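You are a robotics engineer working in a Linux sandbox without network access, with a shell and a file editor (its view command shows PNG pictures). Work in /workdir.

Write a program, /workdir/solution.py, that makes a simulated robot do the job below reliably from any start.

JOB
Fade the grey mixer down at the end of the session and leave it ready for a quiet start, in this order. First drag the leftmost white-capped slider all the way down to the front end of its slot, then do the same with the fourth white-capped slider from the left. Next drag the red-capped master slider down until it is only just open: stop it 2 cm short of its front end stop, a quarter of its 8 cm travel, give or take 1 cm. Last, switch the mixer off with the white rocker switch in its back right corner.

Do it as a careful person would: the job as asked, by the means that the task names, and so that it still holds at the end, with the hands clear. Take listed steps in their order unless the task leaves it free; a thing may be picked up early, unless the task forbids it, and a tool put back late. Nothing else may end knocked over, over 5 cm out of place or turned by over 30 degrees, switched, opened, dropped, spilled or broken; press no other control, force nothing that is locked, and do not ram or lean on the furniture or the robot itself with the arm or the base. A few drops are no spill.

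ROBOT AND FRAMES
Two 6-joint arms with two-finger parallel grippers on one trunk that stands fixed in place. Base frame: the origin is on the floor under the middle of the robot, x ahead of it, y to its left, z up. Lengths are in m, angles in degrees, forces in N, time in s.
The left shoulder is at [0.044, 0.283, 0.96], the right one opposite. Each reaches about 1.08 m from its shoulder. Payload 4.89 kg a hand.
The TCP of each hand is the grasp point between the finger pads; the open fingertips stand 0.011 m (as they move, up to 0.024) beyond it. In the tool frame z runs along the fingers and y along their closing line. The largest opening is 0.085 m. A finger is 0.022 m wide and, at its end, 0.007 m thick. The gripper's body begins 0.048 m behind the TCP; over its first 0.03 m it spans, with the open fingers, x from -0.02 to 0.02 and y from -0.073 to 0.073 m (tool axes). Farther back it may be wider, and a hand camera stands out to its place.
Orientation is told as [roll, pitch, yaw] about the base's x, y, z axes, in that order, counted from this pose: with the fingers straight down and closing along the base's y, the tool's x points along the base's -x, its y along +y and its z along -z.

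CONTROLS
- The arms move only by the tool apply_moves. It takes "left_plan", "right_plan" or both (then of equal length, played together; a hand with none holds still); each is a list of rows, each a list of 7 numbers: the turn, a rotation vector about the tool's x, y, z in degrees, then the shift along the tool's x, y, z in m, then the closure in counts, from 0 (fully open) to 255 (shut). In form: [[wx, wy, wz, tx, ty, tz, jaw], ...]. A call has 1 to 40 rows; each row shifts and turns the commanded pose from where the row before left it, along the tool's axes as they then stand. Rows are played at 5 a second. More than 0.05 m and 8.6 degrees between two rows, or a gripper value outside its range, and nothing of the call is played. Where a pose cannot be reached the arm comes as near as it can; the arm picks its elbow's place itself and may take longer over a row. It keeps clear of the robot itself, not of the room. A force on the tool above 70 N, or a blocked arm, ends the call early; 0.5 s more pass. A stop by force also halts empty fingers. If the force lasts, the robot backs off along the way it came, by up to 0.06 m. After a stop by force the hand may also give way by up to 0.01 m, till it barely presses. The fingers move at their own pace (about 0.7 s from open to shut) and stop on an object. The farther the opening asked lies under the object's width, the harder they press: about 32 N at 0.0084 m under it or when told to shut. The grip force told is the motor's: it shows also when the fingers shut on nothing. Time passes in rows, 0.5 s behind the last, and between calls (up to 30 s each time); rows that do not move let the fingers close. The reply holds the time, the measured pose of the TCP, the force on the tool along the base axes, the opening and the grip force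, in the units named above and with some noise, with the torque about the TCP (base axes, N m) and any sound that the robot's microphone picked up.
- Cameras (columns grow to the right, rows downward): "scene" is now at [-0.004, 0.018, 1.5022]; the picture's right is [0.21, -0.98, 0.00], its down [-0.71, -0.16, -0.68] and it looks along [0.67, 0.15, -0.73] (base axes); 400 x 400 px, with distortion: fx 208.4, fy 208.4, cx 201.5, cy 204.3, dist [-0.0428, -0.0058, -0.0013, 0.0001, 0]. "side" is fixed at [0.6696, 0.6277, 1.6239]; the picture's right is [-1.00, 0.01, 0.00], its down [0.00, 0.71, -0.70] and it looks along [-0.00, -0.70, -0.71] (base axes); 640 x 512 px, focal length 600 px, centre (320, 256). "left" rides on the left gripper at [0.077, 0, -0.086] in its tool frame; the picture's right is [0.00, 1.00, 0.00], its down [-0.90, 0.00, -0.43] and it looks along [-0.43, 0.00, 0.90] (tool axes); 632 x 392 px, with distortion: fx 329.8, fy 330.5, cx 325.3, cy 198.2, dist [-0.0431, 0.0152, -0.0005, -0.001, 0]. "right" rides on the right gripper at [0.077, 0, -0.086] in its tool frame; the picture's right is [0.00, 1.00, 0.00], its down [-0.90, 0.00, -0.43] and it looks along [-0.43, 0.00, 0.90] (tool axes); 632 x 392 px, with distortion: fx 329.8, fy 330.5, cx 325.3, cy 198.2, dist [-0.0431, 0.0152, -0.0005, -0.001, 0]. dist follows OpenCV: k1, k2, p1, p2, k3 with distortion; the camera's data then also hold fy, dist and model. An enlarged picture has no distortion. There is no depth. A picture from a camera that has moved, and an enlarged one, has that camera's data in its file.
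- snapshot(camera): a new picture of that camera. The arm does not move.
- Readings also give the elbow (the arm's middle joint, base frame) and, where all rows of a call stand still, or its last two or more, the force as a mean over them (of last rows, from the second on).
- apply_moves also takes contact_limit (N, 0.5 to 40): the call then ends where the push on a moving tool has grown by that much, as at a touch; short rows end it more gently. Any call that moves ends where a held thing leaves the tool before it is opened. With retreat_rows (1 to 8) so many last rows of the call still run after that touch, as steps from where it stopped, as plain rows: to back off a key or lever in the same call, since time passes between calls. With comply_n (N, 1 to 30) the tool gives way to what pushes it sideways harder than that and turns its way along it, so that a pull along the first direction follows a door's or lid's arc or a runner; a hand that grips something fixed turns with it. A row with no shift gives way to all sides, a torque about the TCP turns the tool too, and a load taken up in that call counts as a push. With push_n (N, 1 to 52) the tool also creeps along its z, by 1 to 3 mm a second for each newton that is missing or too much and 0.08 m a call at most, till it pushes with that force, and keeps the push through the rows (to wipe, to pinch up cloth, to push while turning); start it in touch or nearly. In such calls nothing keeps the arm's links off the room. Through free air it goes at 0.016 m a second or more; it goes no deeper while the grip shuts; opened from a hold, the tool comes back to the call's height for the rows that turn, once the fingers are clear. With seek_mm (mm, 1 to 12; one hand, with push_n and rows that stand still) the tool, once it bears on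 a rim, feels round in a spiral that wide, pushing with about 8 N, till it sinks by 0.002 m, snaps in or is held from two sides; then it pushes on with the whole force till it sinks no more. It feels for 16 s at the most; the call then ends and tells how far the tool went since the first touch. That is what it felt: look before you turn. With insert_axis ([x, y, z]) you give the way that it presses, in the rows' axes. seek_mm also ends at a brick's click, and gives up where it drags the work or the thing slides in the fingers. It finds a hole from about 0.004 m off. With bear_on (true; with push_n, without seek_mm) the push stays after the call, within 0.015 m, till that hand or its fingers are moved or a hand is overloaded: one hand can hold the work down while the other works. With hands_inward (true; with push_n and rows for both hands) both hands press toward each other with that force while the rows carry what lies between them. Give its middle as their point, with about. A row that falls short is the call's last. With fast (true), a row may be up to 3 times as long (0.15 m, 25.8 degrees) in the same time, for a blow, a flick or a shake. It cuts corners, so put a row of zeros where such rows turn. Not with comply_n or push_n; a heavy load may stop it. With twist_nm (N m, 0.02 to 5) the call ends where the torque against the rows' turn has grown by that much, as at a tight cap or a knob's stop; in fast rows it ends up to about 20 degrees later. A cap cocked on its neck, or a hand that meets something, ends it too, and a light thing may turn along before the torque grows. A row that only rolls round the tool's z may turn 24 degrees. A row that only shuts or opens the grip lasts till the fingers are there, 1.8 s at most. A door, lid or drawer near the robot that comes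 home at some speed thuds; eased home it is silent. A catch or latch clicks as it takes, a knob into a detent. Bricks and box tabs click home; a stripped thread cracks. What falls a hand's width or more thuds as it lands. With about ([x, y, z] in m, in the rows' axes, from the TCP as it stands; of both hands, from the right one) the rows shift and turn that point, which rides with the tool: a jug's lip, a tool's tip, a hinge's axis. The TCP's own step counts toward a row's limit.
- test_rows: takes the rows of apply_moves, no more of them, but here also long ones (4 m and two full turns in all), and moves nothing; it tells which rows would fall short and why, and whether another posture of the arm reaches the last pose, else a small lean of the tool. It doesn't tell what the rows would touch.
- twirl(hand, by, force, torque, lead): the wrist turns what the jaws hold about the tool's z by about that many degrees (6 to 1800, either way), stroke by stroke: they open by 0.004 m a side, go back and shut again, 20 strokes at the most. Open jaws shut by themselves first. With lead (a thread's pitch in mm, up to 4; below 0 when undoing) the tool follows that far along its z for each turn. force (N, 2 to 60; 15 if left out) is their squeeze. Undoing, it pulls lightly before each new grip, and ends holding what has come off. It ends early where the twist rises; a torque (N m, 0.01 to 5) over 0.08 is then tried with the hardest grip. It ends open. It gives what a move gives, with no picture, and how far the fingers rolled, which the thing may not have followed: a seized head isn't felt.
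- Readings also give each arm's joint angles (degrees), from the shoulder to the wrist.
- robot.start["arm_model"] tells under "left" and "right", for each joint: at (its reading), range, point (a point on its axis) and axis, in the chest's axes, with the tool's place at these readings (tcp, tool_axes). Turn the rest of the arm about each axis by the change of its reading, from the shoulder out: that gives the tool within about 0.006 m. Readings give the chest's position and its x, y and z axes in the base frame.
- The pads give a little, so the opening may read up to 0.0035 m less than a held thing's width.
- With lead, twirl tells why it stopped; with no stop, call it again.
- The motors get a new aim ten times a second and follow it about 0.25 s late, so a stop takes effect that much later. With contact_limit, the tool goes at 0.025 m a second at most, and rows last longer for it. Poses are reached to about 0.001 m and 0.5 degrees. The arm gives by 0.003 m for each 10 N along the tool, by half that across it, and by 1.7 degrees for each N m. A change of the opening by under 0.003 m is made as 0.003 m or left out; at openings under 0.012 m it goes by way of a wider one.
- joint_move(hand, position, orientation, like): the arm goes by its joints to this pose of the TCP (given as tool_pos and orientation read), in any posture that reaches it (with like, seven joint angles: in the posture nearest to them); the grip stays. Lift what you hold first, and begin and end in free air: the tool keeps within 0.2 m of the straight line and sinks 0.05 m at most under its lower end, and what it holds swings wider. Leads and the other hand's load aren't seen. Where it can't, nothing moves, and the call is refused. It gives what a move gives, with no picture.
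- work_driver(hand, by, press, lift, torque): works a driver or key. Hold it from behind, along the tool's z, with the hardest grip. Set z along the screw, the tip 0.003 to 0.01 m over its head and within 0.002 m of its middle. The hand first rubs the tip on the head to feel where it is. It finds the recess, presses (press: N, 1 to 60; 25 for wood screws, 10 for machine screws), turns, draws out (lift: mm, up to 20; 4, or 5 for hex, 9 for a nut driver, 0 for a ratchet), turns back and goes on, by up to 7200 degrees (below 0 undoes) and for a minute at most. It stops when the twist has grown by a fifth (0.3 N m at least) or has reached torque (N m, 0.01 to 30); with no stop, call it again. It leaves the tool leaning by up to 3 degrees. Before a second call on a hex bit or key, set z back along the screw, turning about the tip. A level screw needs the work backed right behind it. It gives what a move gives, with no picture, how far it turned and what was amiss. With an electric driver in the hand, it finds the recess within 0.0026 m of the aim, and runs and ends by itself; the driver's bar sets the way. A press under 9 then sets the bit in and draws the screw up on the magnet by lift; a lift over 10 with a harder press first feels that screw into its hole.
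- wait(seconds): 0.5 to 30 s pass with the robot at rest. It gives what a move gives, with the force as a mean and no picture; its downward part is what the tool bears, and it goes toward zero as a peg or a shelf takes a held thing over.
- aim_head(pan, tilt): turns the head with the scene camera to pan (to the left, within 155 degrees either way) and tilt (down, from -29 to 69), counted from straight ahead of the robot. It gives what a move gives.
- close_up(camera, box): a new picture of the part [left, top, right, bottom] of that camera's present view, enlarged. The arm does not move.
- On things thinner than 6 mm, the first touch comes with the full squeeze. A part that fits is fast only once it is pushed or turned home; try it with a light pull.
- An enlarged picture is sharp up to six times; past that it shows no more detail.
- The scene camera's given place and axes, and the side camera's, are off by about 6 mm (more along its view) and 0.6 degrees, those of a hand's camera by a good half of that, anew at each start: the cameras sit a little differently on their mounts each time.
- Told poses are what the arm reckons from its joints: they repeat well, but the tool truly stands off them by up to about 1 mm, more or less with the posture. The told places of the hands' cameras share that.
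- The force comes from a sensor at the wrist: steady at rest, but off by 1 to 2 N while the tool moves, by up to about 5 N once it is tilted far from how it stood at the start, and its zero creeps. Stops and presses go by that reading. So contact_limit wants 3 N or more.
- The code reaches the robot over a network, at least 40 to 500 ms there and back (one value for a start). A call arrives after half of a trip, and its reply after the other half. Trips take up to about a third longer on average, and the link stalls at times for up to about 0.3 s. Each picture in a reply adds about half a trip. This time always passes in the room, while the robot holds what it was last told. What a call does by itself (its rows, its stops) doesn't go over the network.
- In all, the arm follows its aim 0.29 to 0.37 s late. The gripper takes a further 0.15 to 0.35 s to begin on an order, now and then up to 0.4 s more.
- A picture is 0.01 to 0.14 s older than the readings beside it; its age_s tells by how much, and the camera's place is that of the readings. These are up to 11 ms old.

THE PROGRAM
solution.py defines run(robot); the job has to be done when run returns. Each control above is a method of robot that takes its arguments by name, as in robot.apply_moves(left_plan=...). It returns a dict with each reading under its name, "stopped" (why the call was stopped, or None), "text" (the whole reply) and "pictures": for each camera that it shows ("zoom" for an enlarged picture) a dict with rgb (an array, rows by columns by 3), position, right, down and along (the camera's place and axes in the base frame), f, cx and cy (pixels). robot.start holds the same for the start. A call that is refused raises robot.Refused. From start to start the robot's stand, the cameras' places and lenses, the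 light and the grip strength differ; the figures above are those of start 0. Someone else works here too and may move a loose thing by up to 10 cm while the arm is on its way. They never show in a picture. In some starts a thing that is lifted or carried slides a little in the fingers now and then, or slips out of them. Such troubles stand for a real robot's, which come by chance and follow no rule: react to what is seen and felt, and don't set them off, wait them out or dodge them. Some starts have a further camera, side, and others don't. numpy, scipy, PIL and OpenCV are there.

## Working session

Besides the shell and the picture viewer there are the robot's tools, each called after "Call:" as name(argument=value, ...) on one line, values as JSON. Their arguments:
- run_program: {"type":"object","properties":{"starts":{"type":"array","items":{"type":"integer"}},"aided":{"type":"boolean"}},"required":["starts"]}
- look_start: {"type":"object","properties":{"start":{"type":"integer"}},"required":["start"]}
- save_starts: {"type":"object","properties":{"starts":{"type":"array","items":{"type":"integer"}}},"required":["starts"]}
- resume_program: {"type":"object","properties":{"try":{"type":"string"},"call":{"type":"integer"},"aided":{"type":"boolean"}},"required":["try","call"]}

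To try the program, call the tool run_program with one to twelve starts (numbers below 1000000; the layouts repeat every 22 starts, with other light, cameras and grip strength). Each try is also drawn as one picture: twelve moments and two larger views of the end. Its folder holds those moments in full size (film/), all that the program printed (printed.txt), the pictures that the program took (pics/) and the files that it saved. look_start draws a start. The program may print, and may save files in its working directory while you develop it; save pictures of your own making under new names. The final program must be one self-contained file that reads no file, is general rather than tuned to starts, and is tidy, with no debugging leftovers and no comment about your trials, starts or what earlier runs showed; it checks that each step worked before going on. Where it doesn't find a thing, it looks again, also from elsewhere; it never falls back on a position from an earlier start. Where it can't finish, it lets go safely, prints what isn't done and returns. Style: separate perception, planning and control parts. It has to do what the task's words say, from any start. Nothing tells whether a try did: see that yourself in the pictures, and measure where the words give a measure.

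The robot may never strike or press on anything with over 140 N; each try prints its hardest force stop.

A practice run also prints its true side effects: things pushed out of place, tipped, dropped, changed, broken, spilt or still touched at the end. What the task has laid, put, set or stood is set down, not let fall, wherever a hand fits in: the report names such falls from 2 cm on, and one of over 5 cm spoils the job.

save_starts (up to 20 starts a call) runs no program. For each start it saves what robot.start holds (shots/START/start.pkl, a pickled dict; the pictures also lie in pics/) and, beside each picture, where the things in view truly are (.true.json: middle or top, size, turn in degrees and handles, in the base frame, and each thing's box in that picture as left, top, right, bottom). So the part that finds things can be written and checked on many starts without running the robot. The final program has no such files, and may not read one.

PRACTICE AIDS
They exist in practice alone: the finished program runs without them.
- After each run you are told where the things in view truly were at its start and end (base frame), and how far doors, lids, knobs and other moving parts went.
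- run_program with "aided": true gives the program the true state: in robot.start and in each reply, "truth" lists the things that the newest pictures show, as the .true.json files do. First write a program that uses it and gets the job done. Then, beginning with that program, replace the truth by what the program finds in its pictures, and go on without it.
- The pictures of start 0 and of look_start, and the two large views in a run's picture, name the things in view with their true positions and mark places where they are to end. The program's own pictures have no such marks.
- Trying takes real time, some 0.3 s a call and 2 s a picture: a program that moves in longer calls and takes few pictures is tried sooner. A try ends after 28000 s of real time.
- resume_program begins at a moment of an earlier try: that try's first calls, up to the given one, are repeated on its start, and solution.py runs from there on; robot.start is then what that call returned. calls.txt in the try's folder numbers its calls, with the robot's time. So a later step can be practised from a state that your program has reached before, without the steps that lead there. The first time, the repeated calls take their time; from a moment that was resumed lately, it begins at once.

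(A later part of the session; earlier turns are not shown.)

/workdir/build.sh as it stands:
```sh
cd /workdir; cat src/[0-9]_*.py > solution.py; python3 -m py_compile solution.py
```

View /workdir/dev/m.png

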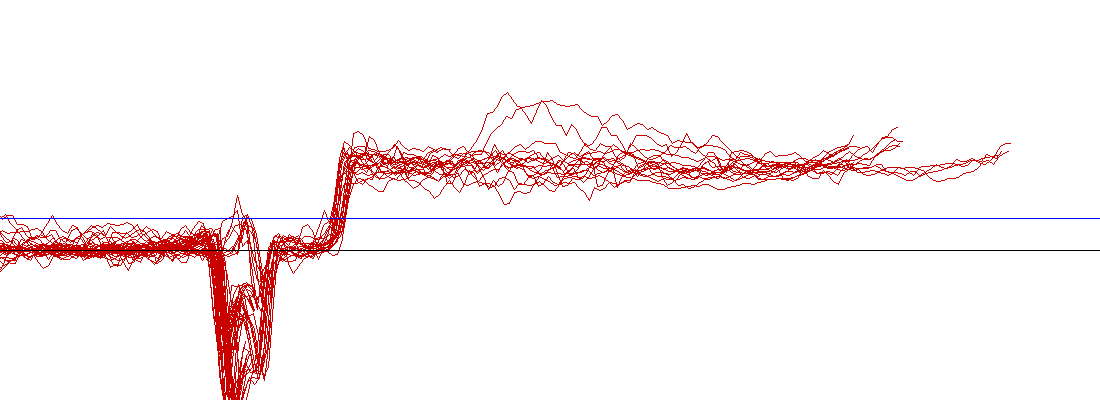

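```bash
cd /workdir && sh build.sh && cat solution.py
```

```text
"""Fade a mixer down: sliders one and four to their front stops, the master to 2 cm, power off.

Perception finds the grey panel with the head camera, then triangulates its controls from
several views of a hand camera, which also tells how that camera sits on its mount.
Planning names the controls and lays out the poses. Control pinches and drags the caps and
presses the rocker by feel. Every step is checked in a new picture before the next begins.

Lengths are in metres in the base frame, angles in degrees, forces in newtons.
"""
from dataclasses import dataclass

import cv2
import numpy as np
from scipy.optimize import least_squares
from scipy.spatial.transform import Rotation

# The job.
CHANNELS_TO_CLOSE = (1, 4)      # counted from the left
MASTER_OPENING = 0.020
TRAVEL = 0.080

# The make of the mixer's controls.
CHANNEL_COUNT = 6
CAP_WIDTH = 0.013
CAP_LENGTH = 0.018
CAP_HEIGHT = 0.014
CAP_SHADOW = 0.006              # how far a cap darkens the panel in front of it
ROCKER_HEIGHT = 0.008
ROCKER_LEVER = 0.009            # from the pivot to the place to press, near the raised front end
SLOT_OVERRUN = 0.006            # the slot runs this far past the middle of a cap at its stop

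# The hand.
FULL_OPENING = 0.085
FINGERTIP = 0.024               # how far the nearly shut fingers reach past the TCP
FINGER_HALF_WIDTH = 0.011
SIDEWAYS_GIVE = 0.00015         # of the arm, for each newton
FINGERS_DOWN = np.diag([-1.0, 1.0, -1.0])

UP = np.array([0.0, 0.0, 1.0])


class StepFailed(Exception):
    """A step could not be done, or could not be confirmed."""


def unit(vector):
    return vector / np.linalg.norm(vector)


def tool_axes(roll=0.0, pitch=0.0, yaw=0.0):
    """The tool's axes, as columns, for an orientation as the robot tells it."""
    return Rotation.from_euler("xyz", [roll, pitch, yaw], degrees=True).as_matrix() @ FINGERS_DOWN


# ======================================================================================
# Perception
# ======================================================================================

class View:
    """A picture with its camera. `mount` is a turn and a shift in the camera's own axes."""

    def __init__(self, picture, mount=np.zeros(6)):
        self.picture = picture
        self.rgb = picture["rgb"]
        told = np.column_stack([picture["right"], picture["down"], picture["along"]])
        self.axes = told @ Rotation.from_rotvec(mount[:3]).as_matrix()
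        self.position = np.asarray(picture["position"]) + told @ mount[3:]
        self.lens = np.array([[picture["f"], 0.0, picture["cx"]],
                              [0.0, picture.get("fy", picture["f"]), picture["cy"]],
                              [0.0, 0.0, 1.0]])
        self.distortion = np.asarray(picture.get("dist", np.zeros(5)), float)

    def project(self, points):
        """Pixels of the points; those far outside the field of view get a place off the picture."""
        local = (np.asarray(points) - self.position) @ self.axes
        depth = np.maximum(local[..., 2], 1e-6)
        x, y = local[..., 0] / depth, local[..., 1] / depth
        r2 = np.minimum(x * x + y * y, 3.0)
        k1, k2, p1, p2, k3 = self.distortion
        radial = 1 + r2 * (k1 + r2 * (k2 + r2 * k3))
        x, y = np.clip(x, -3, 3), np.clip(y, -3, 3)
        bent = np.stack([x * radial + 2 * p1 * x * y + p2 * (r2 + 2 * x * x),
                         y * radial + 2 * p2 * x * y + p1 * (r2 + 2 * y * y)], axis=-1)
        return bent * np.diag(self.lens)[:2] + self.lens[:2, 2]

    def rays(self, pixels):
        pixels = np.asarray(pixels, float).reshape(-1, 1, 2)
        flat = cv2.undistortPoints(pixels, self.lens, self.distortion).reshape(-1, 2)
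        return np.column_stack([flat, np.ones(len(flat))]) @ self.axes.T

    def on_level(self, pixels, height):
        """Where the rays through the pixels meet the level plane at that height."""
        rays = self.rays(pixels)
        return self.position + rays * ((height - self.position[2]) / rays[:, 2:])

    def sample(self, points):
        """The colours seen at a grid of points, and which of the points lie in the picture."""
        pixels = self.project(points).astype(np.float32)
        rows, columns = self.rgb.shape[:2]
        inside = np.all((pixels >= 1) & (pixels <= [columns - 2, rows - 2]), axis=-1)
        colours = cv2.remap(self.rgb.astype(np.float32), pixels, None, cv2.INTER_LINEAR,
                            borderMode=cv2.BORDER_REPLICATE)
        return colours, inside


@dataclass
class Area:
    """A level rectangle. `back` points away from the robot, `left` to its left."""
    middle: np.ndarray
    back: np.ndarray
    depth: float
    width: float

    @property
    def left(self):
        return np.cross(UP, self.back)

    @property
    def yaw(self):
        return np.degrees(np.arctan2(self.back[1], self.back[0]))

    def point(self, back=0.0, left=0.0, up=0.0):
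        return self.middle + back * self.back + left * self.left + up * UP

    def coordinates(self, point):
        """How far the point lies behind and to the left of the middle."""
        return (point - self.middle) @ self.back, (point - self.middle) @ self.left

    def grid(self, step):
        """Points that cover the area: rows run to the back, columns to the left."""
        back = np.arange(-self.depth / 2, self.depth / 2, step)[:, None, None]
        left = np.arange(-self.width / 2, self.width / 2, step)[None, :, None]
        return self.middle + back * self.back + left * self.left

    def around(self, middle, depth, width):
        return Area(np.asarray(middle), self.back, depth, width)


def enclosing_area(points):
    """The smallest rectangle round points that lie on one level."""
    corners = cv2.boxPoints(cv2.minAreaRect(points[:, :2].astype(np.float32))).astype(float)
    sides = sorted([corners[1] - corners[0], corners[2] - corners[1]],
                   key=lambda side: abs(side[1]) / (np.linalg.norm(side) + 1e-9))
    depth, width = (np.linalg.norm(side) for side in sides)
    back = np.append(sides[0] * np.copysign(1 / (depth + 1e-9), sides[0][0]), 0.0)
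    return Area(np.append(corners.mean(axis=0), points[0, 2]), back, depth, width)


@dataclass
class Outline:
    """The panel's edge in one view; where it lies in the room depends on its height."""
    view: View
    pixels: np.ndarray

    def at_height(self, height):
        return enclosing_area(self.view.on_level(self.pixels, height))


def coolness(colours):
    """High on the grey panel and low on wood, however bright the light is."""
    return np.log((colours[..., 2] + 10.0) / (colours[..., 0] + 10.0))


def find_panel_outline(view):
    """The outline of the grey, rectangular patch that bears the most bright controls, or None."""
    smooth = cv2.medianBlur(view.rgb, 5).astype(np.float32)
    cool, brightness = coolness(smooth), smooth[..., 1]
    surround = cv2.medianBlur(view.rgb[..., 1], 15).astype(np.float32)
    spots = (view.rgb[..., 1] > 1.3 * surround + 5).astype(np.uint8)
    spot_middles = cv2.connectedComponentsWithStats(spots)[3][1:]
    lit = brightness > 0.35 * np.percentile(brightness, 95)
    best, best_score = None, 0.0
    for level in np.arange(-0.7, 0.3, 0.05):
        mask = ((cool > level) & lit).astype(np.uint8)
        mask = cv2.morphologyEx(mask, cv2.MORPH_OPEN, np.ones((3, 3), np.uint8))
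        for contour in cv2.findContours(mask, cv2.RETR_EXTERNAL, cv2.CHAIN_APPROX_NONE)[0]:
            pixels = contour[:, 0]
            if cv2.contourArea(contour) < 500 or view.rays(pixels)[:, 2].max() > -0.1:
                continue
            flat = view.on_level(pixels, view.position[2] - 1.0)
            area = enclosing_area(flat)
            fill = cv2.contourArea(flat[:, :2].astype(np.float32)) / (area.depth * area.width)
            count = sum(cv2.pointPolygonTest(contour, tuple(spot), True) > 2 for spot in spot_middles)
            if fill > 0.75 and count >= CHANNEL_COUNT + 2 and 0.8 < area.width / area.depth < 2.0:
                score = fill ** 4 * min(count, 2 * CHANNEL_COUNT)
                if score > best_score:
                    best, best_score = Outline(view, pixels), score
    return best


def place_panel(outline, other_views):
    """The panel at the height where the other views agree best with the outline's, or None."""
    def agreement(area):
        grid = area.around(area.middle, 1.2 * area.depth, 1.2 * area.width).grid(area.width / 80)
        reference = outline.view.sample(grid)[0]
        scores = []
        for other in other_views:
            colours, inside = other.sample(grid)
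            usable = inside & (colours.max(axis=-1) > 0.3 * np.percentile(other.rgb.max(axis=-1), 90))
            if usable.mean() > 0.15:
                scores.append(np.corrcoef(coolness(reference)[usable], coolness(colours)[usable])[0, 1])
        return np.nan_to_num(np.mean(scores)) if scores else 0.0

    top = min(other.position[2] for other in other_views) - 0.15
    areas = [outline.at_height(height) for height in np.arange(0.5, top, 0.005)]
    scores = [agreement(area) for area in areas]
    return areas[int(np.argmax(scores))] if max(scores) > 0.5 else None


@dataclass
class Mark:
    """The top face of a cap, key or rocker in one view."""
    pixel: np.ndarray
    point: np.ndarray
    length: float
    width: float
    red: bool


def find_marks(view, area):
    """The white and red faces that stand out from the grey panel, measured on the area's level."""
    step = 0.0005
    grid = area.grid(step)
    colours, inside = view.sample(grid)
    coarse = cv2.resize(colours, None, fx=0.25, fy=0.25, interpolation=cv2.INTER_AREA)
    ground = cv2.resize(cv2.medianBlur(coarse.astype(np.uint8), 19), colours.shape[1::-1]).astype(np.float32)
    contrast = (cv2.GaussianBlur(colours, (0, 0), 1.0) + 4) / (ground + 4)
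    count, labels = cv2.connectedComponents(solid_faces((contrast[..., 0] > 1.3) & inside))
    marks = []
    for label in range(1, count):
        blob = labels == label
        window = tuple(slice(max(at.min() - 10, 0), at.max() + 11) for at in np.nonzero(blob))
        blob = blob[window]
        if blob.size > 100 * 100 or not inside[window].all():
            continue
        tint = np.median(contrast[window][blob], axis=0)
        red = tint[1] < 0.6 * tint[0]
        level = contrast[window][..., 0 if red else 1]
        top = np.percentile(level[blob], 80)
        face = solid_faces((level > 1 + (0.7 if red else 0.55) * (top - 1)) & blob) > 0
        if top < 1.3 or not face.any():
            continue
        length, width = step * face.any(axis=1).sum(), step * face.any(axis=0).sum()
        on_grey = np.median(coolness(ground[window])) > -0.55
        if on_grey and 0.008 < length < 0.036 and 0.008 < width < 0.020 \
                and face.sum() * step ** 2 > 0.75 * length * width:
            point = grid[window][face].mean(axis=0)
            marks.append(Mark(view.project(point), point, length, width, red))
    return marks


def solid_faces(mask):
    """Drops lettering and thin lines from a top view, and joins the two halves of each cap."""
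    mask = cv2.morphologyEx(mask.astype(np.uint8), cv2.MORPH_OPEN, np.ones((5, 7), np.uint8))
    mask = cv2.morphologyEx(mask, cv2.MORPH_CLOSE, np.ones((9, 1), np.uint8))
    return cv2.morphologyEx(mask, cv2.MORPH_OPEN, np.ones((11, 11), np.uint8))


def group_marks(marks_by_view):
    """Tracks, one for each thing: dicts from a view's number to its mark there."""
    tracks = []
    for number, marks in enumerate(marks_by_view):
        for mark in marks:
            for track in tracks:
                first = next(iter(track.values()))
                if number not in track and first.red == mark.red \
                        and np.linalg.norm(first.point - mark.point) < 0.022:
                    track[number] = mark
                    break
            else:
                tracks.append({number: mark})
    return [track for track in tracks if len(track) >= 2]


def triangulate(views, track):
    """The point that lies nearest to the rays through a track's marks."""
    matrix, target = np.zeros((3, 3)), np.zeros(3)
    for number, mark in track.items():
        ray = unit(views[number].rays(mark.pixel)[0])
        across = np.eye(3) - np.outer(ray, ray)
        matrix += across
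        target += across @ views[number].position
    return np.linalg.solve(matrix, target)


def fit_mount(pictures, tracks):
    """The correction of a hand camera's mount that makes its views of the tracks agree."""
    spread = np.array([0.005] * 3 + [0.003] * 3)

    def misfit(scaled):
        views = [View(picture, scaled * spread) for picture in pictures]
        errors = [scaled]
        for track in tracks:
            point = triangulate(views, track)
            errors += [(views[n].project(point) - mark.pixel) / 0.6 for n, mark in track.items()]
        return np.concatenate(errors)

    return least_squares(misfit, np.zeros(6), loss="soft_l1").x * spread


@dataclass
class Control:
    """A cap, key, knob or rocker: the middle and the size of its top face."""
    point: np.ndarray
    length: float
    width: float
    red: bool

    @property
    def oblong(self):
        return self.length > 0.014 and self.length > 1.15 * self.width


def locate_controls(pictures, mount, area, calibrate=False):
    """The controls that two or more pictures show in the area, and the camera's mount."""
    tracks = group_marks([find_marks(View(picture, mount), area) for picture in pictures])
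    white = [track for track in tracks if not any(mark.red for mark in track.values())]
    if calibrate and len(white) >= 4:
        mount = fit_mount(pictures, white)
    views = [View(picture, mount) for picture in pictures]
    controls = []
    for track in tracks:
        point, marks = triangulate(views, track), list(track.values())
        miss = np.median([np.linalg.norm(views[n].project(point) - mark.pixel) for n, mark in track.items()])
        if miss < 3.0:
            controls.append(Control(point, np.median([mark.length for mark in marks]),
                                    np.median([mark.width for mark in marks]), marks[0].red))
    return controls, mount


def fit_panel(outline, controls):
    """The panel, with its height taken from the caps and its heading from the row of keys, or None."""
    white = [control for control in controls if not control.red]
    caps = [control.point for control in white if control.oblong]
    if len(caps) < 3:
        return None
    panel = outline.at_height(np.median(caps, axis=0)[2] - CAP_HEIGHT)
    keys = np.array([control.point for control in white if not control.oblong
                     and 0 < control.point[2] - panel.middle[2] < CAP_HEIGHT]).reshape(-1, 3)
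    if len(keys) >= 3:
        keys = keys[np.abs((keys - np.median(keys, axis=0)) @ panel.back) < 0.015]
    if len(keys) < 3:
        return None
    row = np.linalg.svd(keys[:, :2] - keys[:, :2].mean(axis=0))[2][0]
< truncated lines 346-395 >
... the hands wait, for each look round the room.
ROOM_LOOKS = ((0, 38, 0.28), (0, 48, 0.38), (25, 40, 0.34), (-25, 40, 0.34))
# Shifts (back, left, up) of a viewpoint, for the first look and for looking again.
LOOK_SHIFTS = ((0.0, 0.0, 0.0), (-0.02, 0.025, 0.025), (0.015, -0.025, -0.01))
PRESS_PITCH = -25.0             # leans the wrist back, so that one edge of the fingertips leads


def rest_pose(side, spread=ROOM_LOOKS[0][2]):
    """High, close to the robot and out of the head camera's way."""
    return np.array([0.52, spread if side == "left" else -spread, 1.18]), tool_axes()


def survey_poses(panel, side, shift):
    """Viewpoints over a hand's half of the sliders; the turned ones reveal the camera's mount."""
    station = np.array([0.06 - panel.depth / 2, (0.16 if side == "left" else -0.16) * panel.width, 0.0]) + shift
    stances = (((0.0, 0.05, 0.20), 0, 0), ((0.0, -0.05, 0.20), 0, 0),
               ((0.0, 0.0, 0.17), 0, 35), ((0.0, 0.0, 0.17), 0, -35), ((0.04, 0.0, 0.15), -15, 0))
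    return [(panel.point(*(station + offset)), tool_axes(pitch=pitch, yaw=panel.yaw + yaw))
            for offset, pitch, yaw in stances]


def cap_view_pose(panel, cap, shift):
    """A viewpoint in line with the slot, with the hand's shadow in front of the cap."""
    back, left = panel.coordinates(cap)
    return panel.point(*(np.array([back - 0.045, left, 0.10]) + shift)), tool_axes(yaw=panel.yaw)


def rocker_corner(panel):
    """The back right corner of the panel, on the level of the rocker's top."""
    return panel.around(panel.point(panel.depth / 2 - 0.07, 0.05 - panel.width / 2, ROCKER_HEIGHT), 0.20, 0.16)


def rocker_view_pose(panel, rocker, shift):
    back, left = panel.coordinates(rocker)
    position = panel.point(*(np.array([back - 0.07, left, 0.11]) + shift))
    return position, tool_axes(pitch=PRESS_PITCH, yaw=panel.yaw)


def press_pose(panel, rocker):
    """The pose at which the leading edge of the shut fingertips lies on the rocker's front half."""
    axes = tool_axes(pitch=PRESS_PITCH, yaw=panel.yaw)
    return rocker - ROCKER_LEVER * panel.back - axes @ [FINGER_HALF_WIDTH, 0.0, FINGERTIP], axes


def slider_caps(panel, controls, red):
    """The caps of one colour in the panel's front half, from left to right."""
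    caps = [control.point for control in controls if control.red == red and control.oblong
            and abs(control.point[2] - panel.middle[2] - CAP_HEIGHT) < 0.006
            and panel.coordinates(control.point)[0] < 0]
    return sorted(caps, key=lambda cap: -panel.coordinates(cap)[1])


def pick_channel_caps(panel, controls):
    """The white caps from left to right; None unless the whole, evenly spaced row is there."""
    caps = slider_caps(panel, controls, red=False)
    gaps = -np.diff([panel.coordinates(cap)[1] for cap in caps])
    return caps if len(caps) == CHANNEL_COUNT and gaps.max() < 1.2 * gaps.min() else None


def pick_master_cap(panel, controls):
    caps = slider_caps(panel, controls, red=True)
    return caps[0] if len(caps) == 1 else None


def pick_rocker(corner, controls):
    rockers = [control.point for control in controls if not control.red and control.oblong
               and abs(control.point[2] - corner.middle[2]) < 0.006]
    return min(rockers, key=lambda point: np.linalg.norm(point - corner.middle), default=None)


# ======================================================================================
# Control
# ======================================================================================

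ATTEMPTS = 4
STRADDLE = 0.035                # the opening that passes a cap and stays clear of its neighbours
TOUCH = 4.0


class Hand:
    """One arm with its gripper and camera, driven in the base frame."""

    def __init__(self, robot, side):
        self.robot, self.side = robot, side
        self.reading = robot.start
        self.opening = FULL_OPENING
        self.mount = np.zeros(6)

    def read(self, name):
        return np.array(self.reading[f"{self.side}_{name}"])

    @property
    def position(self):
        return self.read("tool_pos")

    @property
    def axes(self):
        return tool_axes(*self.read("orientation"))

    @property
    def force(self):
        return self.read("mean force" if f"{self.side}_mean force" in self.reading else "contact_force")

    def play(self, steps, still=0, **options):
        """Plays the steps, then stands still for some rows. Tells whether the call was stopped."""
        jaw = round(255 * (1 - self.opening / FULL_OPENING))
        rows = [[float(value) for value in step] + [jaw] for step in steps + [np.zeros(6)] * still]
        self.reading = self.robot.apply_moves(**{f"{self.side}_plan": rows}, **options)
        return self.reading["stopped"] is not None

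    def steps_to(self, position, axes, stride):
        """Equal steps, in the tool's axes, along the straight way to a pose."""
        shift, turn = position - self.position, Rotation.from_matrix(self.axes.T @ axes).as_rotvec()
        count = int(np.clip(np.ceil(max(np.linalg.norm(shift) / stride, np.degrees(np.linalg.norm(turn)) / 6)), 1, 36))
        stands = [self.axes @ Rotation.from_rotvec(turn * k / count).as_matrix() for k in range(count)]
        return [np.concatenate([np.degrees(turn), stand.T @ shift]) / count for stand in stands]

    def move(self, position, axes=None):
        """Goes through free air to a pose and comes to rest there."""
        stopped = self.play(self.steps_to(position, self.axes if axes is None else axes, 0.03), still=2)
        if stopped or np.linalg.norm(self.position - position) > 0.005:
            raise StepFailed(f"the {self.side} hand did not reach {position.round(3)}: {self.reading['stopped']}")

    def feel(self, position, limit, stride):
        """Goes towards a position until the push has grown by the limit. Tells whether it did."""
        return self.play(self.steps_to(position, self.axes, stride), contact_limit=limit)

    def nudge(self, shift):
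        """Shifts a little, also against something, and reads the force at rest."""
        self.play(self.steps_to(self.position + shift, self.axes, 0.002), still=4)

    def set_opening(self, opening):
        self.opening = opening
        self.play([], still=3)

    def picture_from(self, position, axes):
        self.move(position, axes)
        return self.robot.snapshot(camera=self.side)["pictures"][self.side]

    def view_from(self, position, axes):
        return View(self.picture_from(position, axes), self.mount)

    def lift_off(self):
        """Rises clear of the controls before the fingers open wide."""
        self.move(self.position + 0.04 * UP)
        self.opening = FULL_OPENING

    def park(self):
        position, axes = rest_pose(self.side)
        if self.opening < FULL_OPENING:
            self.lift_off()
        if np.linalg.norm(self.position - position) > 0.01:
            self.move(position, axes)


def find_mixer(robot, hands):
    """The panel's outline in the head camera and its rough place."""
    for pan, tilt, spread in ROOM_LOOKS:
        hand_views = [hand.view_from(*rest_pose(hand.side, spread)) for hand in hands]
        robot.aim_head(pan=pan, tilt=tilt)
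        outline = find_panel_outline(View(robot.snapshot(camera="scene")["pictures"]["scene"]))
        panel = outline and place_panel(outline, hand_views)
        if panel:
            return outline, panel
    raise StepFailed("the mixer was not found")


def survey(hand, outline, rough_panel, pick):
    """Calibrates the hand's camera over the panel; gives the exact panel and what `pick` chooses."""
    pictures = []
    for shift in LOOK_SHIFTS:
        pictures += [hand.picture_from(*pose) for pose in survey_poses(rough_panel, hand.side, shift)]
        height = rough_panel.middle[2] + CAP_HEIGHT
        for _ in range(2):
            area = outline.at_height(height)
            area = area.around(area.middle, area.depth + 0.05, area.width + 0.05)
            controls, hand.mount = locate_controls(pictures, hand.mount, area, calibrate=True)
            height = np.median([control.point[2] for control in controls] or [height])
        panel = fit_panel(outline, controls)
        chosen = panel and pick(panel, controls)
        if chosen is not None:
            return panel, chosen
    raise StepFailed(f"the {hand.side} camera did not make out the sliders")


def sight_slider(hand, panel, near, red, stop=None):
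    """The cap and its front stop. The stop that is passed in stands where the slot's end is hidden now."""
    cap = None
    for shift in LOOK_SHIFTS:
        view = hand.view_from(*cap_view_pose(panel, near, shift))
        seen = find_cap(view, panel, near, red)
        if seen is None:
            continue
        cap, seen_stop = seen, find_front_stop(view, panel, seen)
        stop = stop if seen_stop is None else seen_stop
        if stop is not None:
            break
    if cap is None:
        raise StepFailed("the slider's cap could not be seen")
    return cap, stop


def pinch(hand, panel, cap, deeper):
    """Takes the cap by its sides. Gives the force that the free hand read, or None if it missed."""
    hand.opening = STRADDLE
    hand.move(cap + (FINGERTIP + 0.015) * UP, tool_axes(yaw=panel.yaw))
    hand.set_opening(STRADDLE)
    low = cap + (FINGERTIP - 0.009 - deeper) * UP
    if hand.feel(low, TOUCH, 0.003):
        if hand.position[2] > cap[2] + FINGERTIP - 0.004:
            return None
        hand.nudge(0.002 * UP)
    hand.nudge(np.zeros(3))
    free = hand.force
    hand.set_opening(CAP_WIDTH - 0.003)
    if not CAP_WIDTH - 0.0015 < hand.read("width") < CAP_WIDTH + 0.004:
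        return None
    sideways = (hand.force - free) @ panel.left
    if abs(sideways) > 2.0:
        hand.nudge(SIDEWAYS_GIVE * sideways * panel.left)
    return free


def let_go(hand):
    hand.set_opening(STRADDLE)
    hand.lift_off()


def drag_to_stop(hand, panel, opening, free):
    """Drags the pinched cap to the front, slowly at the last. Tells whether it bears on the stop."""
    start, front = hand.position, -panel.back
    gone = max(opening - 0.008, 0.0)
    touched = gone > 0 and hand.feel(start + gone * front, 2 * TOUCH, 0.005)
    while not touched and gone < TRAVEL + 0.01:
        gone += 0.02
        touched = hand.feel(start + gone * front, TOUCH, 0.001)
    # The arm backs off after a touch and takes the cap along, so the cap is eased home again.
    for _ in range(6 if touched else 0):
        hand.nudge(0.0008 * front)
        if (hand.force - free) @ panel.back > 2.5:
            return True
    return False


def close_slider(hand, panel, cap):
    """Drags a white slider down until its stop is felt and the cap is seen there."""
    cap, stop = sight_slider(hand, panel, cap, red=False)
    for attempt in range(ATTEMPTS):
        opening = 0.0 if stop is None else (cap - stop) @ panel.back
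        try:
            free = pinch(hand, panel, cap, 0.002 * attempt)
            seated = free is not None and drag_to_stop(hand, panel, opening, free)
            released_at = np.append(hand.position[:2], cap[2])
        finally:
            let_go(hand)
        if seated and stop is None:
            stop = released_at
        cap, stop = sight_slider(hand, panel, released_at, red=False, stop=stop)
        if seated and (cap - stop) @ panel.back < 0.005:
            return f"its stop was felt, and it is seen {1000 * (cap - stop) @ panel.back:.1f} mm from it"
    raise StepFailed("the slider was not confirmed at its front stop")


def set_master(hand, panel, cap):
    """Drags the red slider until the picture shows it at the wanted opening."""
    cap, stop = sight_slider(hand, panel, cap, red=True)
    if stop is None:
        raise StepFailed("the front end of the master's slot could not be seen")
    for attempt in range(ATTEMPTS):
        way = (MASTER_OPENING - (cap - stop) @ panel.back) * panel.back
        try:
            if pinch(hand, panel, cap, 0.002 * attempt) is not None:
                hand.feel(hand.position + way, 2 * TOUCH, 0.004)
        finally:
            let_go(hand)
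        cap, stop = sight_slider(hand, panel, cap + way, red=True, stop=stop)
        opening = (cap - stop) @ panel.back
        if abs(opening - MASTER_OPENING) < 0.004:
            return f"it is seen {1000 * opening:.1f} mm from its front stop"
    raise StepFailed(f"the master stands {1000 * opening:.0f} mm from its front stop")


def sight_rocker(hand, panel):
    """The middle of the rocker's top, and whether its lamp is lit."""
    corner, pictures = rocker_corner(panel), []
    for shift in LOOK_SHIFTS:
        pictures += [hand.picture_from(*rocker_view_pose(panel, corner.middle + side * panel.left, shift))
                     for side in (0.04, -0.02)]
        rocker = pick_rocker(corner, locate_controls(pictures, hand.mount, corner)[0])
        if rocker is not None:
            return rocker, any(lamp_is_lit(View(picture, hand.mount), panel, rocker) for picture in pictures)
    raise StepFailed("the rocker was not found")


def switch_off(hand, panel):
    """Presses the rocker's raised front half until the power lamp is dark."""
    rocker, was_lit = sight_rocker(hand, panel)
    position, axes = press_pose(panel, rocker)
    for attempt in range(ATTEMPTS):
        hand.set_opening(0.0)
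        hand.move(position + 0.015 * UP, axes)
        hand.feel(position - 0.007 * UP, 6.0 + 3.0 * attempt, 0.0015)
        clicked = "click" in str(hand.reading.get("heard", ""))
        hand.lift_off()
        view = hand.view_from(*rocker_view_pose(panel, rocker, LOOK_SHIFTS[attempt % len(LOOK_SHIFTS)]))
        if (was_lit or clicked) and lamp_is_lit(view, panel, rocker) is False:
            return "its lamp has gone out" if was_lit else "it clicked and its lamp is dark"
    raise StepFailed("the power lamp was not seen to go out")


def fade_down(robot, left, right):
    """Does the steps in their order; yields what was seen as each is confirmed."""
    outline, panel = find_mixer(robot, (left, right))
    panel, caps = survey(left, outline, panel, pick_channel_caps)
    for channel in CHANNELS_TO_CLOSE:
        yield close_slider(left, panel, caps[channel - 1])
    left.park()
    panel, master = survey(right, outline, panel, pick_master_cap)
    yield set_master(right, panel, master)
    yield switch_off(right, panel)


def run(robot):
    hands = Hand(robot, "left"), Hand(robot, "right")
    to_do = [f"close slider {channel}" for channel in CHANNELS_TO_CLOSE] + ["set the master", "switch the mixer off"]
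    try:
        for seen in fade_down(robot, *hands):
            print(f"Done: {to_do.pop(0)}; {seen}.")
    except (StepFailed, robot.Refused) as trouble:
        print(f"Stopped: {trouble}. Not done: {', '.join(to_do)}.")
    for hand in hands:
        try:
            hand.park()
        except (StepFailed, robot.Refused) as trouble:
            print(f"Not done: parking the {hand.side} hand; {trouble}.")
```

```bash
cd /workdir && sed -n 340,400p solution.py
```

```text
    if len(keys) >= 3:
        keys = keys[np.abs((keys - np.median(keys, axis=0)) @ panel.back) < 0.015]
    if len(keys) < 3:
        return None
    row = np.linalg.svd(keys[:, :2] - keys[:, :2].mean(axis=0))[2][0]
    back = np.array([row[1], -row[0], 0.0])
    return Area(panel.middle, back * np.sign(back @ panel.back), panel.depth, panel.width)


def find_cap(view, panel, near, red):
    """The middle of the top of the cap that rides in the same slot as the point `near`, or None."""
    middle = np.append(near[:2], panel.middle[2] + CAP_HEIGHT)
    lane = panel.around(middle, 2 * TRAVEL + 0.06, 0.06)
    caps = [mark.point for mark in find_marks(view, lane)
            if mark.red == red and mark.length > 0.85 * CAP_LENGTH and mark.length > mark.width
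            and abs(lane.coordinates(mark.point)[1]) < 0.008]
    return min(caps, key=lambda point: np.linalg.norm(point - middle), default=None)


def slot_darkness(view, panel, start, step):
    """How much darker the slot's line is than the panel beside it, step by step to the front."""
    strip = panel.around(np.append(start[:2], panel.middle[2]) - TRAVEL / 2 * panel.back, TRAVEL, 0.015)
    colours, inside = view.sample(strip.grid(step)[::-1])
    brightness = colours.mean(axis=-1) + 2
    across = np.abs(np.arange(brightness.shape[1]) * step - strip.width / 2)
    darkness = 1 - brightness[:, across < 0.003].mean(axis=1) / np.median(brightness[:, across > 0.005], axis=1)
    return darkness[np.logical_and.accumulate(inside.all(axis=1))]


def find_front_stop(view, panel, cap):
    """Where the cap would stand at its front stop; None if the cap or its shadow hides the slot's end."""
    step, start = 0.0005, cap - (CAP_LENGTH / 2 + CAP_SHADOW) * panel.back
    darkness = slot_darkness(view, panel, start, step)
    evidence = np.cumsum(np.append(0.0, np.clip(darkness - 0.08, -0.08, 0.08)))
    end = int(np.argmax(evidence))
    if evidence[end] < 0.5 or end > len(darkness) - 6:
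        return None
    return start - (end * step - SLOT_OVERRUN) * panel.back


def lamp_is_lit(view, panel, rocker):
    """Whether a spot shines on the panel to the left of the rocker; None if that place is out of view."""
    middle = np.append(rocker[:2], panel.middle[2]) + 0.030 * panel.left
    colours, inside = view.sample(panel.around(middle, 0.030, 0.024).grid(0.0005))
    if not inside.all():
        return None
    green = cv2.GaussianBlur(colours[..., 1], (0, 0), 1.5) + 4
    return bool(green.max() > 1.4 * np.median(green))


# ======================================================================================
# Planning
# ======================================================================================

# Head pan, head tilt, and how far to each side the hands wait, for each look round the room.
ROOM_LOOKS = ((0, 38, 0.28), (0, 48, 0.38), (25, 40, 0.34), (-25, 40, 0.34))
# Shifts (back, left, up) of a viewpoint, for the first look and for looking again.
LOOK_SHIFTS = ((0.0, 0.0, 0.0), (-0.02, 0.025, 0.025), (0.015, -0.025, -0.01))
PRESS_PITCH = -25.0             # leans the wrist back, so that one edge of the fingertips leads
```

Call:
run_program(starts=[12,20,13])

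```text
start 12: the program ran to its end; ended at 129 s after 78 calls; force stops 0; side effects: none; picture: runs/009_start12/film.png
truly, at the start (base frame, m): mixer channel one fader middle [0.735, 0.27, 0.879], slid to 0.06 (shut 0.0, open 0.08); mixer channel four fader middle [0.74, 0.105, 0.879], slid to 0.065 (shut 0.0, open 0.08); mixer master fader middle [0.75, -0.12, 0.879], slid to 0.075 (shut 0.0, open 0.08); mixer power switch middle [0.955, -0.13, 0.874], turned to 7.0 degrees (shut -7.0, open 7.0); mixer channel two fader middle [0.675, 0.215, 0.879], slid to 0.0 (shut 0.0, open 0.08); mixer channel three fader middle [0.675, 0.16, 0.879], slid to 0.0 (shut 0.0, open 0.08); mixer channel five fader middle [0.675, 0.05, 0.879], slid to 0.0 (shut 0.0, open 0.08); drum machine step sixteen key middle [0.66, 0.411, 0.852], slid to -0.0 (shut 0.0, open 0.003); mixer channel six fader middle [0.675, -0.005, 0.879], slid to 0.0 (shut 0.0, open 0.08); drum machine step fifteen key middle [0.659, 0.435, 0.852], slid to -0.0 (shut 0.0, open 0.003); mixer channel two mute key middle [0.802, 0.215, 0.873], slid to -0.0 (shut 0.0, open 0.003); mixer channel one mute key middle [0.802, 0.27, 0.873], slid to -0.0 (shut 0.0, open 0.003); drum machine step fourteen key middle [0.659, 0.458, 0.852], slid to -0.0 (shut 0.0, open 0.003); mixer channel three mute key middle [0.802, 0.16, 0.873], slid to -0.0 (shut 0.0, open 0.003); mixer channel four mute key middle [0.802, 0.105, 0.873], slid to -0.0 (shut 0.0, open 0.003); drum machine step thirteen key middle [0.658, 0.482, 0.852], slid to -0.0 (shut 0.0, open 0.003)
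truly, at the end (base frame, m): mixer channel one fader middle [0.675, 0.27, 0.879], slid to -0.0 (shut 0.0, open 0.08); mixer channel four fader middle [0.675, 0.105, 0.879], slid to -0.0 (shut 0.0, open 0.08); mixer master fader middle [0.695, -0.12, 0.879], slid to 0.0201 (shut 0.0, open 0.08); mixer power switch middle [0.955, -0.13, 0.874], turned to -7.0 degrees (shut -7.0, open 7.0); mixer channel two fader middle [0.675, 0.215, 0.879], slid to 0.0 (shut 0.0, open 0.08); mixer channel three fader middle [0.675, 0.16, 0.879], slid to 0.0 (shut 0.0, open 0.08); drum machine step sixteen key middle [0.66, 0.411, 0.852], slid to -0.0 (shut 0.0, open 0.003); drum machine step fifteen key middle [0.659, 0.435, 0.852], slid to -0.0 (shut 0.0, open 0.003); modular synthesizer step one knob middle [0.861, -0.373, 1.002], turned to 30.0 degrees (shut 0.0, open 270.0); drum machine step fourteen key middle [0.659, 0.458, 0.852], slid to -0.0 (shut 0.0, open 0.003); modular synthesizer step two knob middle [0.861, -0.408, 1.002], turned to 80.0 degrees (shut 0.0, open 270.0); mixer channel five fader middle [0.675, 0.05, 0.879], slid to 0.0 (shut 0.0, open 0.08); drum machine step thirteen key middle [0.658, 0.482, 0.852], slid to -0.0 (shut 0.0, open 0.003); patch lead plug middle [0.648, -0.405, 0.806], turned -124.0 degrees; mixer channel one mute key middle [0.802, 0.27, 0.873], slid to -0.0 (shut 0.0, open 0.003); modular synthesizer step three knob middle [0.861, -0.443, 1.002], turned to 130.0 degrees (shut 0.0, open 270.0)
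truly, parts that move: mixer channel one fader slides from 0 (shut) to 80 (open) mm: 60 at the start, -0 to 60 on the way, -0 at the end; mixer channel four fader slides from 0 (shut) to 80 (open) mm: 65 at the start, -0 to 65 on the way, -0 at the end; mixer master fader slides from 0 (shut) to 80 (open) mm: 75 at the start, 20.1 to 75.2 on the way, 20.1 at the end; mixer power switch turns from -7 (shut) to 7 (open) degrees: 7 at the start, -7 to 7 on the way, -7 at the end; mixer channel two fader slides from 0 (shut) to 80 (open) mm: 0 at the start, 0 to 0 on the way, 0 at the end; mixer channel three fader slides from 0 (shut) to 80 (open) mm: 0 at the start, 0 to 0 on the way, 0 at the end; mixer channel five fader slides from 0 (shut) to 80 (open) mm: 0 at the start, 0 to 0 on the way, 0 at the end; drum machine step sixteen key slides from 0 (shut) to 3 (open) mm: -0 at the start, -0 to -0 on the way, -0 at the end
Done: close slider 1; its stop was felt, and it is seen 1.3 mm from it.
Done: close slider 4; its stop was felt, and it is seen 1.1 mm from it.
Done: set the master; it is seen 20.5 mm from its front stop.
Done: switch the mixer off; its lamp has gone out.

start 20: the program ran to its end; ended at 161 s after 79 calls; force stops 0; side effects: none; picture: runs/009_start20/film.png
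truly, at the start (base frame, m): mixer channel one fader middle [0.735, 0.22, 0.879], slid to 0.06 (shut 0.0, open 0.08); mixer channel four fader middle [0.74, 0.055, 0.879], slid to 0.065 (shut 0.0, open 0.08); mixer master fader middle [0.75, -0.17, 0.879], slid to 0.075 (shut 0.0, open 0.08); mixer power switch middle [0.955, -0.18, 0.874], turned to 7.0 degrees (shut -7.0, open 7.0); mixer channel two fader middle [0.675, 0.165, 0.879], slid to 0.0 (shut 0.0, open 0.08); mixer channel six fader middle [0.675, -0.055, 0.879], slid to 0.0 (shut 0.0, open 0.08); mixer channel three fader middle [0.675, 0.11, 0.879], slid to 0.0 (shut 0.0, open 0.08); mixer channel five fader middle [0.675, 0.0, 0.879], slid to 0.0 (shut 0.0, open 0.08); mixer channel six mute key middle [0.802, -0.055, 0.873], slid to -0.0 (shut 0.0, open 0.003); drum machine step sixteen key middle [0.66, 0.361, 0.852], slid to -0.0 (shut 0.0, open 0.003); modular synthesizer step one knob middle [0.861, -0.423, 1.002], turned to 30.0 degrees (shut 0.0, open 270.0); mixer channel two mute key middle [0.802, 0.165, 0.873], slid to -0.0 (shut 0.0, open 0.003); mixer channel one mute key middle [0.802, 0.22, 0.873], slid to -0.0 (shut 0.0, open 0.003); drum machine step fifteen key middle [0.66, 0.385, 0.852], slid to -0.0 (shut 0.0, open 0.003); mixer channel three mute key middle [0.802, 0.11, 0.873], slid to -0.0 (shut 0.0, open 0.003); mixer channel six bass knob middle [0.845, -0.055, 0.879], turned to 135.0 degrees (shut 0.0, open 270.0)
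truly, at the end (base frame, m): mixer channel one fader middle [0.675, 0.22, 0.879], slid to -0.0 (shut 0.0, open 0.08); mixer channel four fader middle [0.675, 0.055, 0.879], slid to -0.0 (shut 0.0, open 0.08); mixer master fader middle [0.695, -0.17, 0.879], slid to 0.0201 (shut 0.0, open 0.08); mixer power switch middle [0.955, -0.18, 0.874], turned to -7.0 degrees (shut -7.0, open 7.0); mixer channel two fader middle [0.675, 0.165, 0.879], slid to 0.0 (shut 0.0, open 0.08); drum machine step sixteen key middle [0.66, 0.361, 0.852], slid to -0.0 (shut 0.0, open 0.003); drum machine step fifteen key middle [0.66, 0.385, 0.852], slid to -0.0 (shut 0.0, open 0.003); mixer channel three fader middle [0.675, 0.11, 0.879], slid to 0.0 (shut 0.0, open 0.08); mixer channel six fader middle [0.675, -0.055, 0.879], slid to 0.0 (shut 0.0, open 0.08); modular synthesizer step one knob middle [0.861, -0.423, 1.002], turned to 30.0 degrees (shut 0.0, open 270.0); mixer channel one mute key middle [0.802, 0.22, 0.873], slid to -0.0 (shut 0.0, open 0.003); modular synthesizer step two knob middle [0.861, -0.458, 1.002], turned to 80.0 degrees (shut 0.0, open 270.0); mixer channel two mute key middle [0.802, 0.165, 0.873], slid to -0.0 (shut 0.0, open 0.003); patch lead plug middle [0.648, -0.455, 0.806], turned -124.0 degrees; mixer channel five fader middle [0.675, 0.0, 0.879], slid to 0.0 (shut 0.0, open 0.08); modular synthesizer step three knob middle [0.861, -0.493, 1.002], turned to 130.0 degrees (shut 0.0, open 270.0)
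truly, parts that move: mixer channel one fader slides from 0 (shut) to 80 (open) mm: 60 at the start, -0 to 60 on the way, -0 at the end; mixer channel four fader slides from 0 (shut) to 80 (open) mm: 65 at the start, -0 to 65.1 on the way, -0 at the end; mixer master fader slides from 0 (shut) to 80 (open) mm: 75 at the start, 20.1 to 75 on the way, 20.1 at the end; mixer power switch turns from -7 (shut) to 7 (open) degrees: 7 at the start, -7 to 7 on the way, -7 at the end; mixer channel two fader slides from 0 (shut) to 80 (open) mm: 0 at the start, 0 to 0 on the way, 0 at the end; mixer channel six fader slides from 0 (shut) to 80 (open) mm: 0 at the start, 0 to 0 on the way, 0 at the end; mixer channel three fader slides from 0 (shut) to 80 (open) mm: 0 at the start, 0 to 0 on the way, 0 at the end; mixer channel five fader slides from 0 (shut) to 80 (open) mm: 0 at the start, 0 to 0 on the way, 0 at the end
Done: close slider 1; its stop was felt, and it is seen 0.6 mm from it.
Done: close slider 4; its stop was felt, and it is seen 0.2 mm from it.
Done: set the master; it is seen 21.0 mm from its front stop.
Done: switch the mixer off; its lamp has gone out.

start 13: the program ran to its end; ended at 145 s after 78 calls; force stops 0; side effects: none; picture: runs/009_start13/film.png
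truly, at the start (base frame, m): mixer channel one fader middle [0.735, 0.17, 0.879], slid to 0.06 (shut 0.0, open 0.08); mixer channel four fader middle [0.74, 0.005, 0.879], slid to 0.065 (shut 0.0, open 0.08); mixer master fader middle [0.75, -0.22, 0.879], slid to 0.075 (shut 0.0, open 0.08); mixer power switch middle [0.955, -0.23, 0.874], turned to 7.0 degrees (shut -7.0, open 7.0); mixer channel two fader middle [0.675, 0.115, 0.879], slid to 0.0 (shut 0.0, open 0.08); mixer channel three fader middle [0.675, 0.06, 0.879], slid to 0.0 (shut 0.0, open 0.08); mixer channel six fader middle [0.675, -0.105, 0.879], slid to 0.0 (shut 0.0, open 0.08); mixer channel five fader middle [0.675, -0.05, 0.879], slid to 0.0 (shut 0.0, open 0.08); drum machine step sixteen key middle [0.66, 0.311, 0.852], slid to -0.0 (shut 0.0, open 0.003); drum machine step fifteen key middle [0.659, 0.335, 0.852], slid to -0.0 (shut 0.0, open 0.003); drum machine step fourteen key middle [0.659, 0.358, 0.852], slid to -0.0 (shut 0.0, open 0.003)
truly, at the end (base frame, m): mixer channel one fader middle [0.675, 0.17, 0.879], slid to -0.0 (shut 0.0, open 0.08); mixer channel four fader middle [0.675, 0.005, 0.879], slid to -0.0 (shut 0.0, open 0.08); mixer master fader middle [0.695, -0.22, 0.879], slid to 0.0204 (shut 0.0, open 0.08); mixer power switch middle [0.955, -0.23, 0.874], turned to -7.0 degrees (shut -7.0, open 7.0); drum machine step sixteen key middle [0.66, 0.311, 0.852], slid to -0.0 (shut 0.0, open 0.003); drum machine step fifteen key middle [0.659, 0.335, 0.852], slid to -0.0 (shut 0.0, open 0.003); mixer channel two fader middle [0.675, 0.115, 0.879], slid to 0.0 (shut 0.0, open 0.08); mixer channel six fader middle [0.675, -0.105, 0.879], slid to 0.0 (shut 0.0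, open 0.08); mixer channel three fader middle [0.675, 0.06, 0.879], slid to 0.0 (shut 0.0, open 0.08); mixer channel five fader middle [0.675, -0.05, 0.879], slid to 0.0 (shut 0.0, open 0.08); drum machine start key middle [0.71, 0.44, 0.852], slid to -0.0 (shut 0.0, open 0.003); modular synthesizer step one knob middle [0.861, -0.473, 1.002], turned to 30.0 degrees (shut 0.0, open 270.0); mixer channel one mute key middle [0.802, 0.17, 0.873], slid to -0.0 (shut 0.0, open 0.003); modular synthesizer step two knob middle [0.861, -0.508, 1.002], turned to 80.0 degrees (shut 0.0, open 270.0); mixer channel two mute key middle [0.802, 0.115, 0.873], slid to -0.0 (shut 0.0, open 0.003)
truly, parts that move: mixer channel one fader slides from 0 (shut) to 80 (open) mm: 60 at the start, -0 to 60 on the way, -0 at the end; mixer channel four fader slides from 0 (shut) to 80 (open) mm: 65 at the start, -0 to 65.3 on the way, -0 at the end; mixer master fader slides from 0 (shut) to 80 (open) mm: 75 at the start, 20.4 to 75 on the way, 20.4 at the end; mixer power switch turns from -7 (shut) to 7 (open) degrees: 7 at the start, -7 to 7 on the way, -7 at the end; mixer channel two fader slides from 0 (shut) to 80 (open) mm: 0 at the start, 0 to 0 on the way, 0 at the end; mixer channel three fader slides from 0 (shut) to 80 (open) mm: 0 at the start, 0 to 0 on the way, 0 at the end; mixer channel six fader slides from 0 (shut) to 80 (open) mm: 0 at the start, 0 to 0 on the way, 0 at the end; mixer channel five fader slides from 0 (shut) to 80 (open) mm: 0 at the start, 0 to 0 on the way, 0 at the end
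Done: close slider 1; its stop was felt, and it is seen 0.5 mm from it.
Done: close slider 4; its stop was felt, and it is seen 0.3 mm from it.
Done: set the master; it is seen 21.0 mm from its front stop.
Done: switch the mixer off; its lamp has gone out.
```

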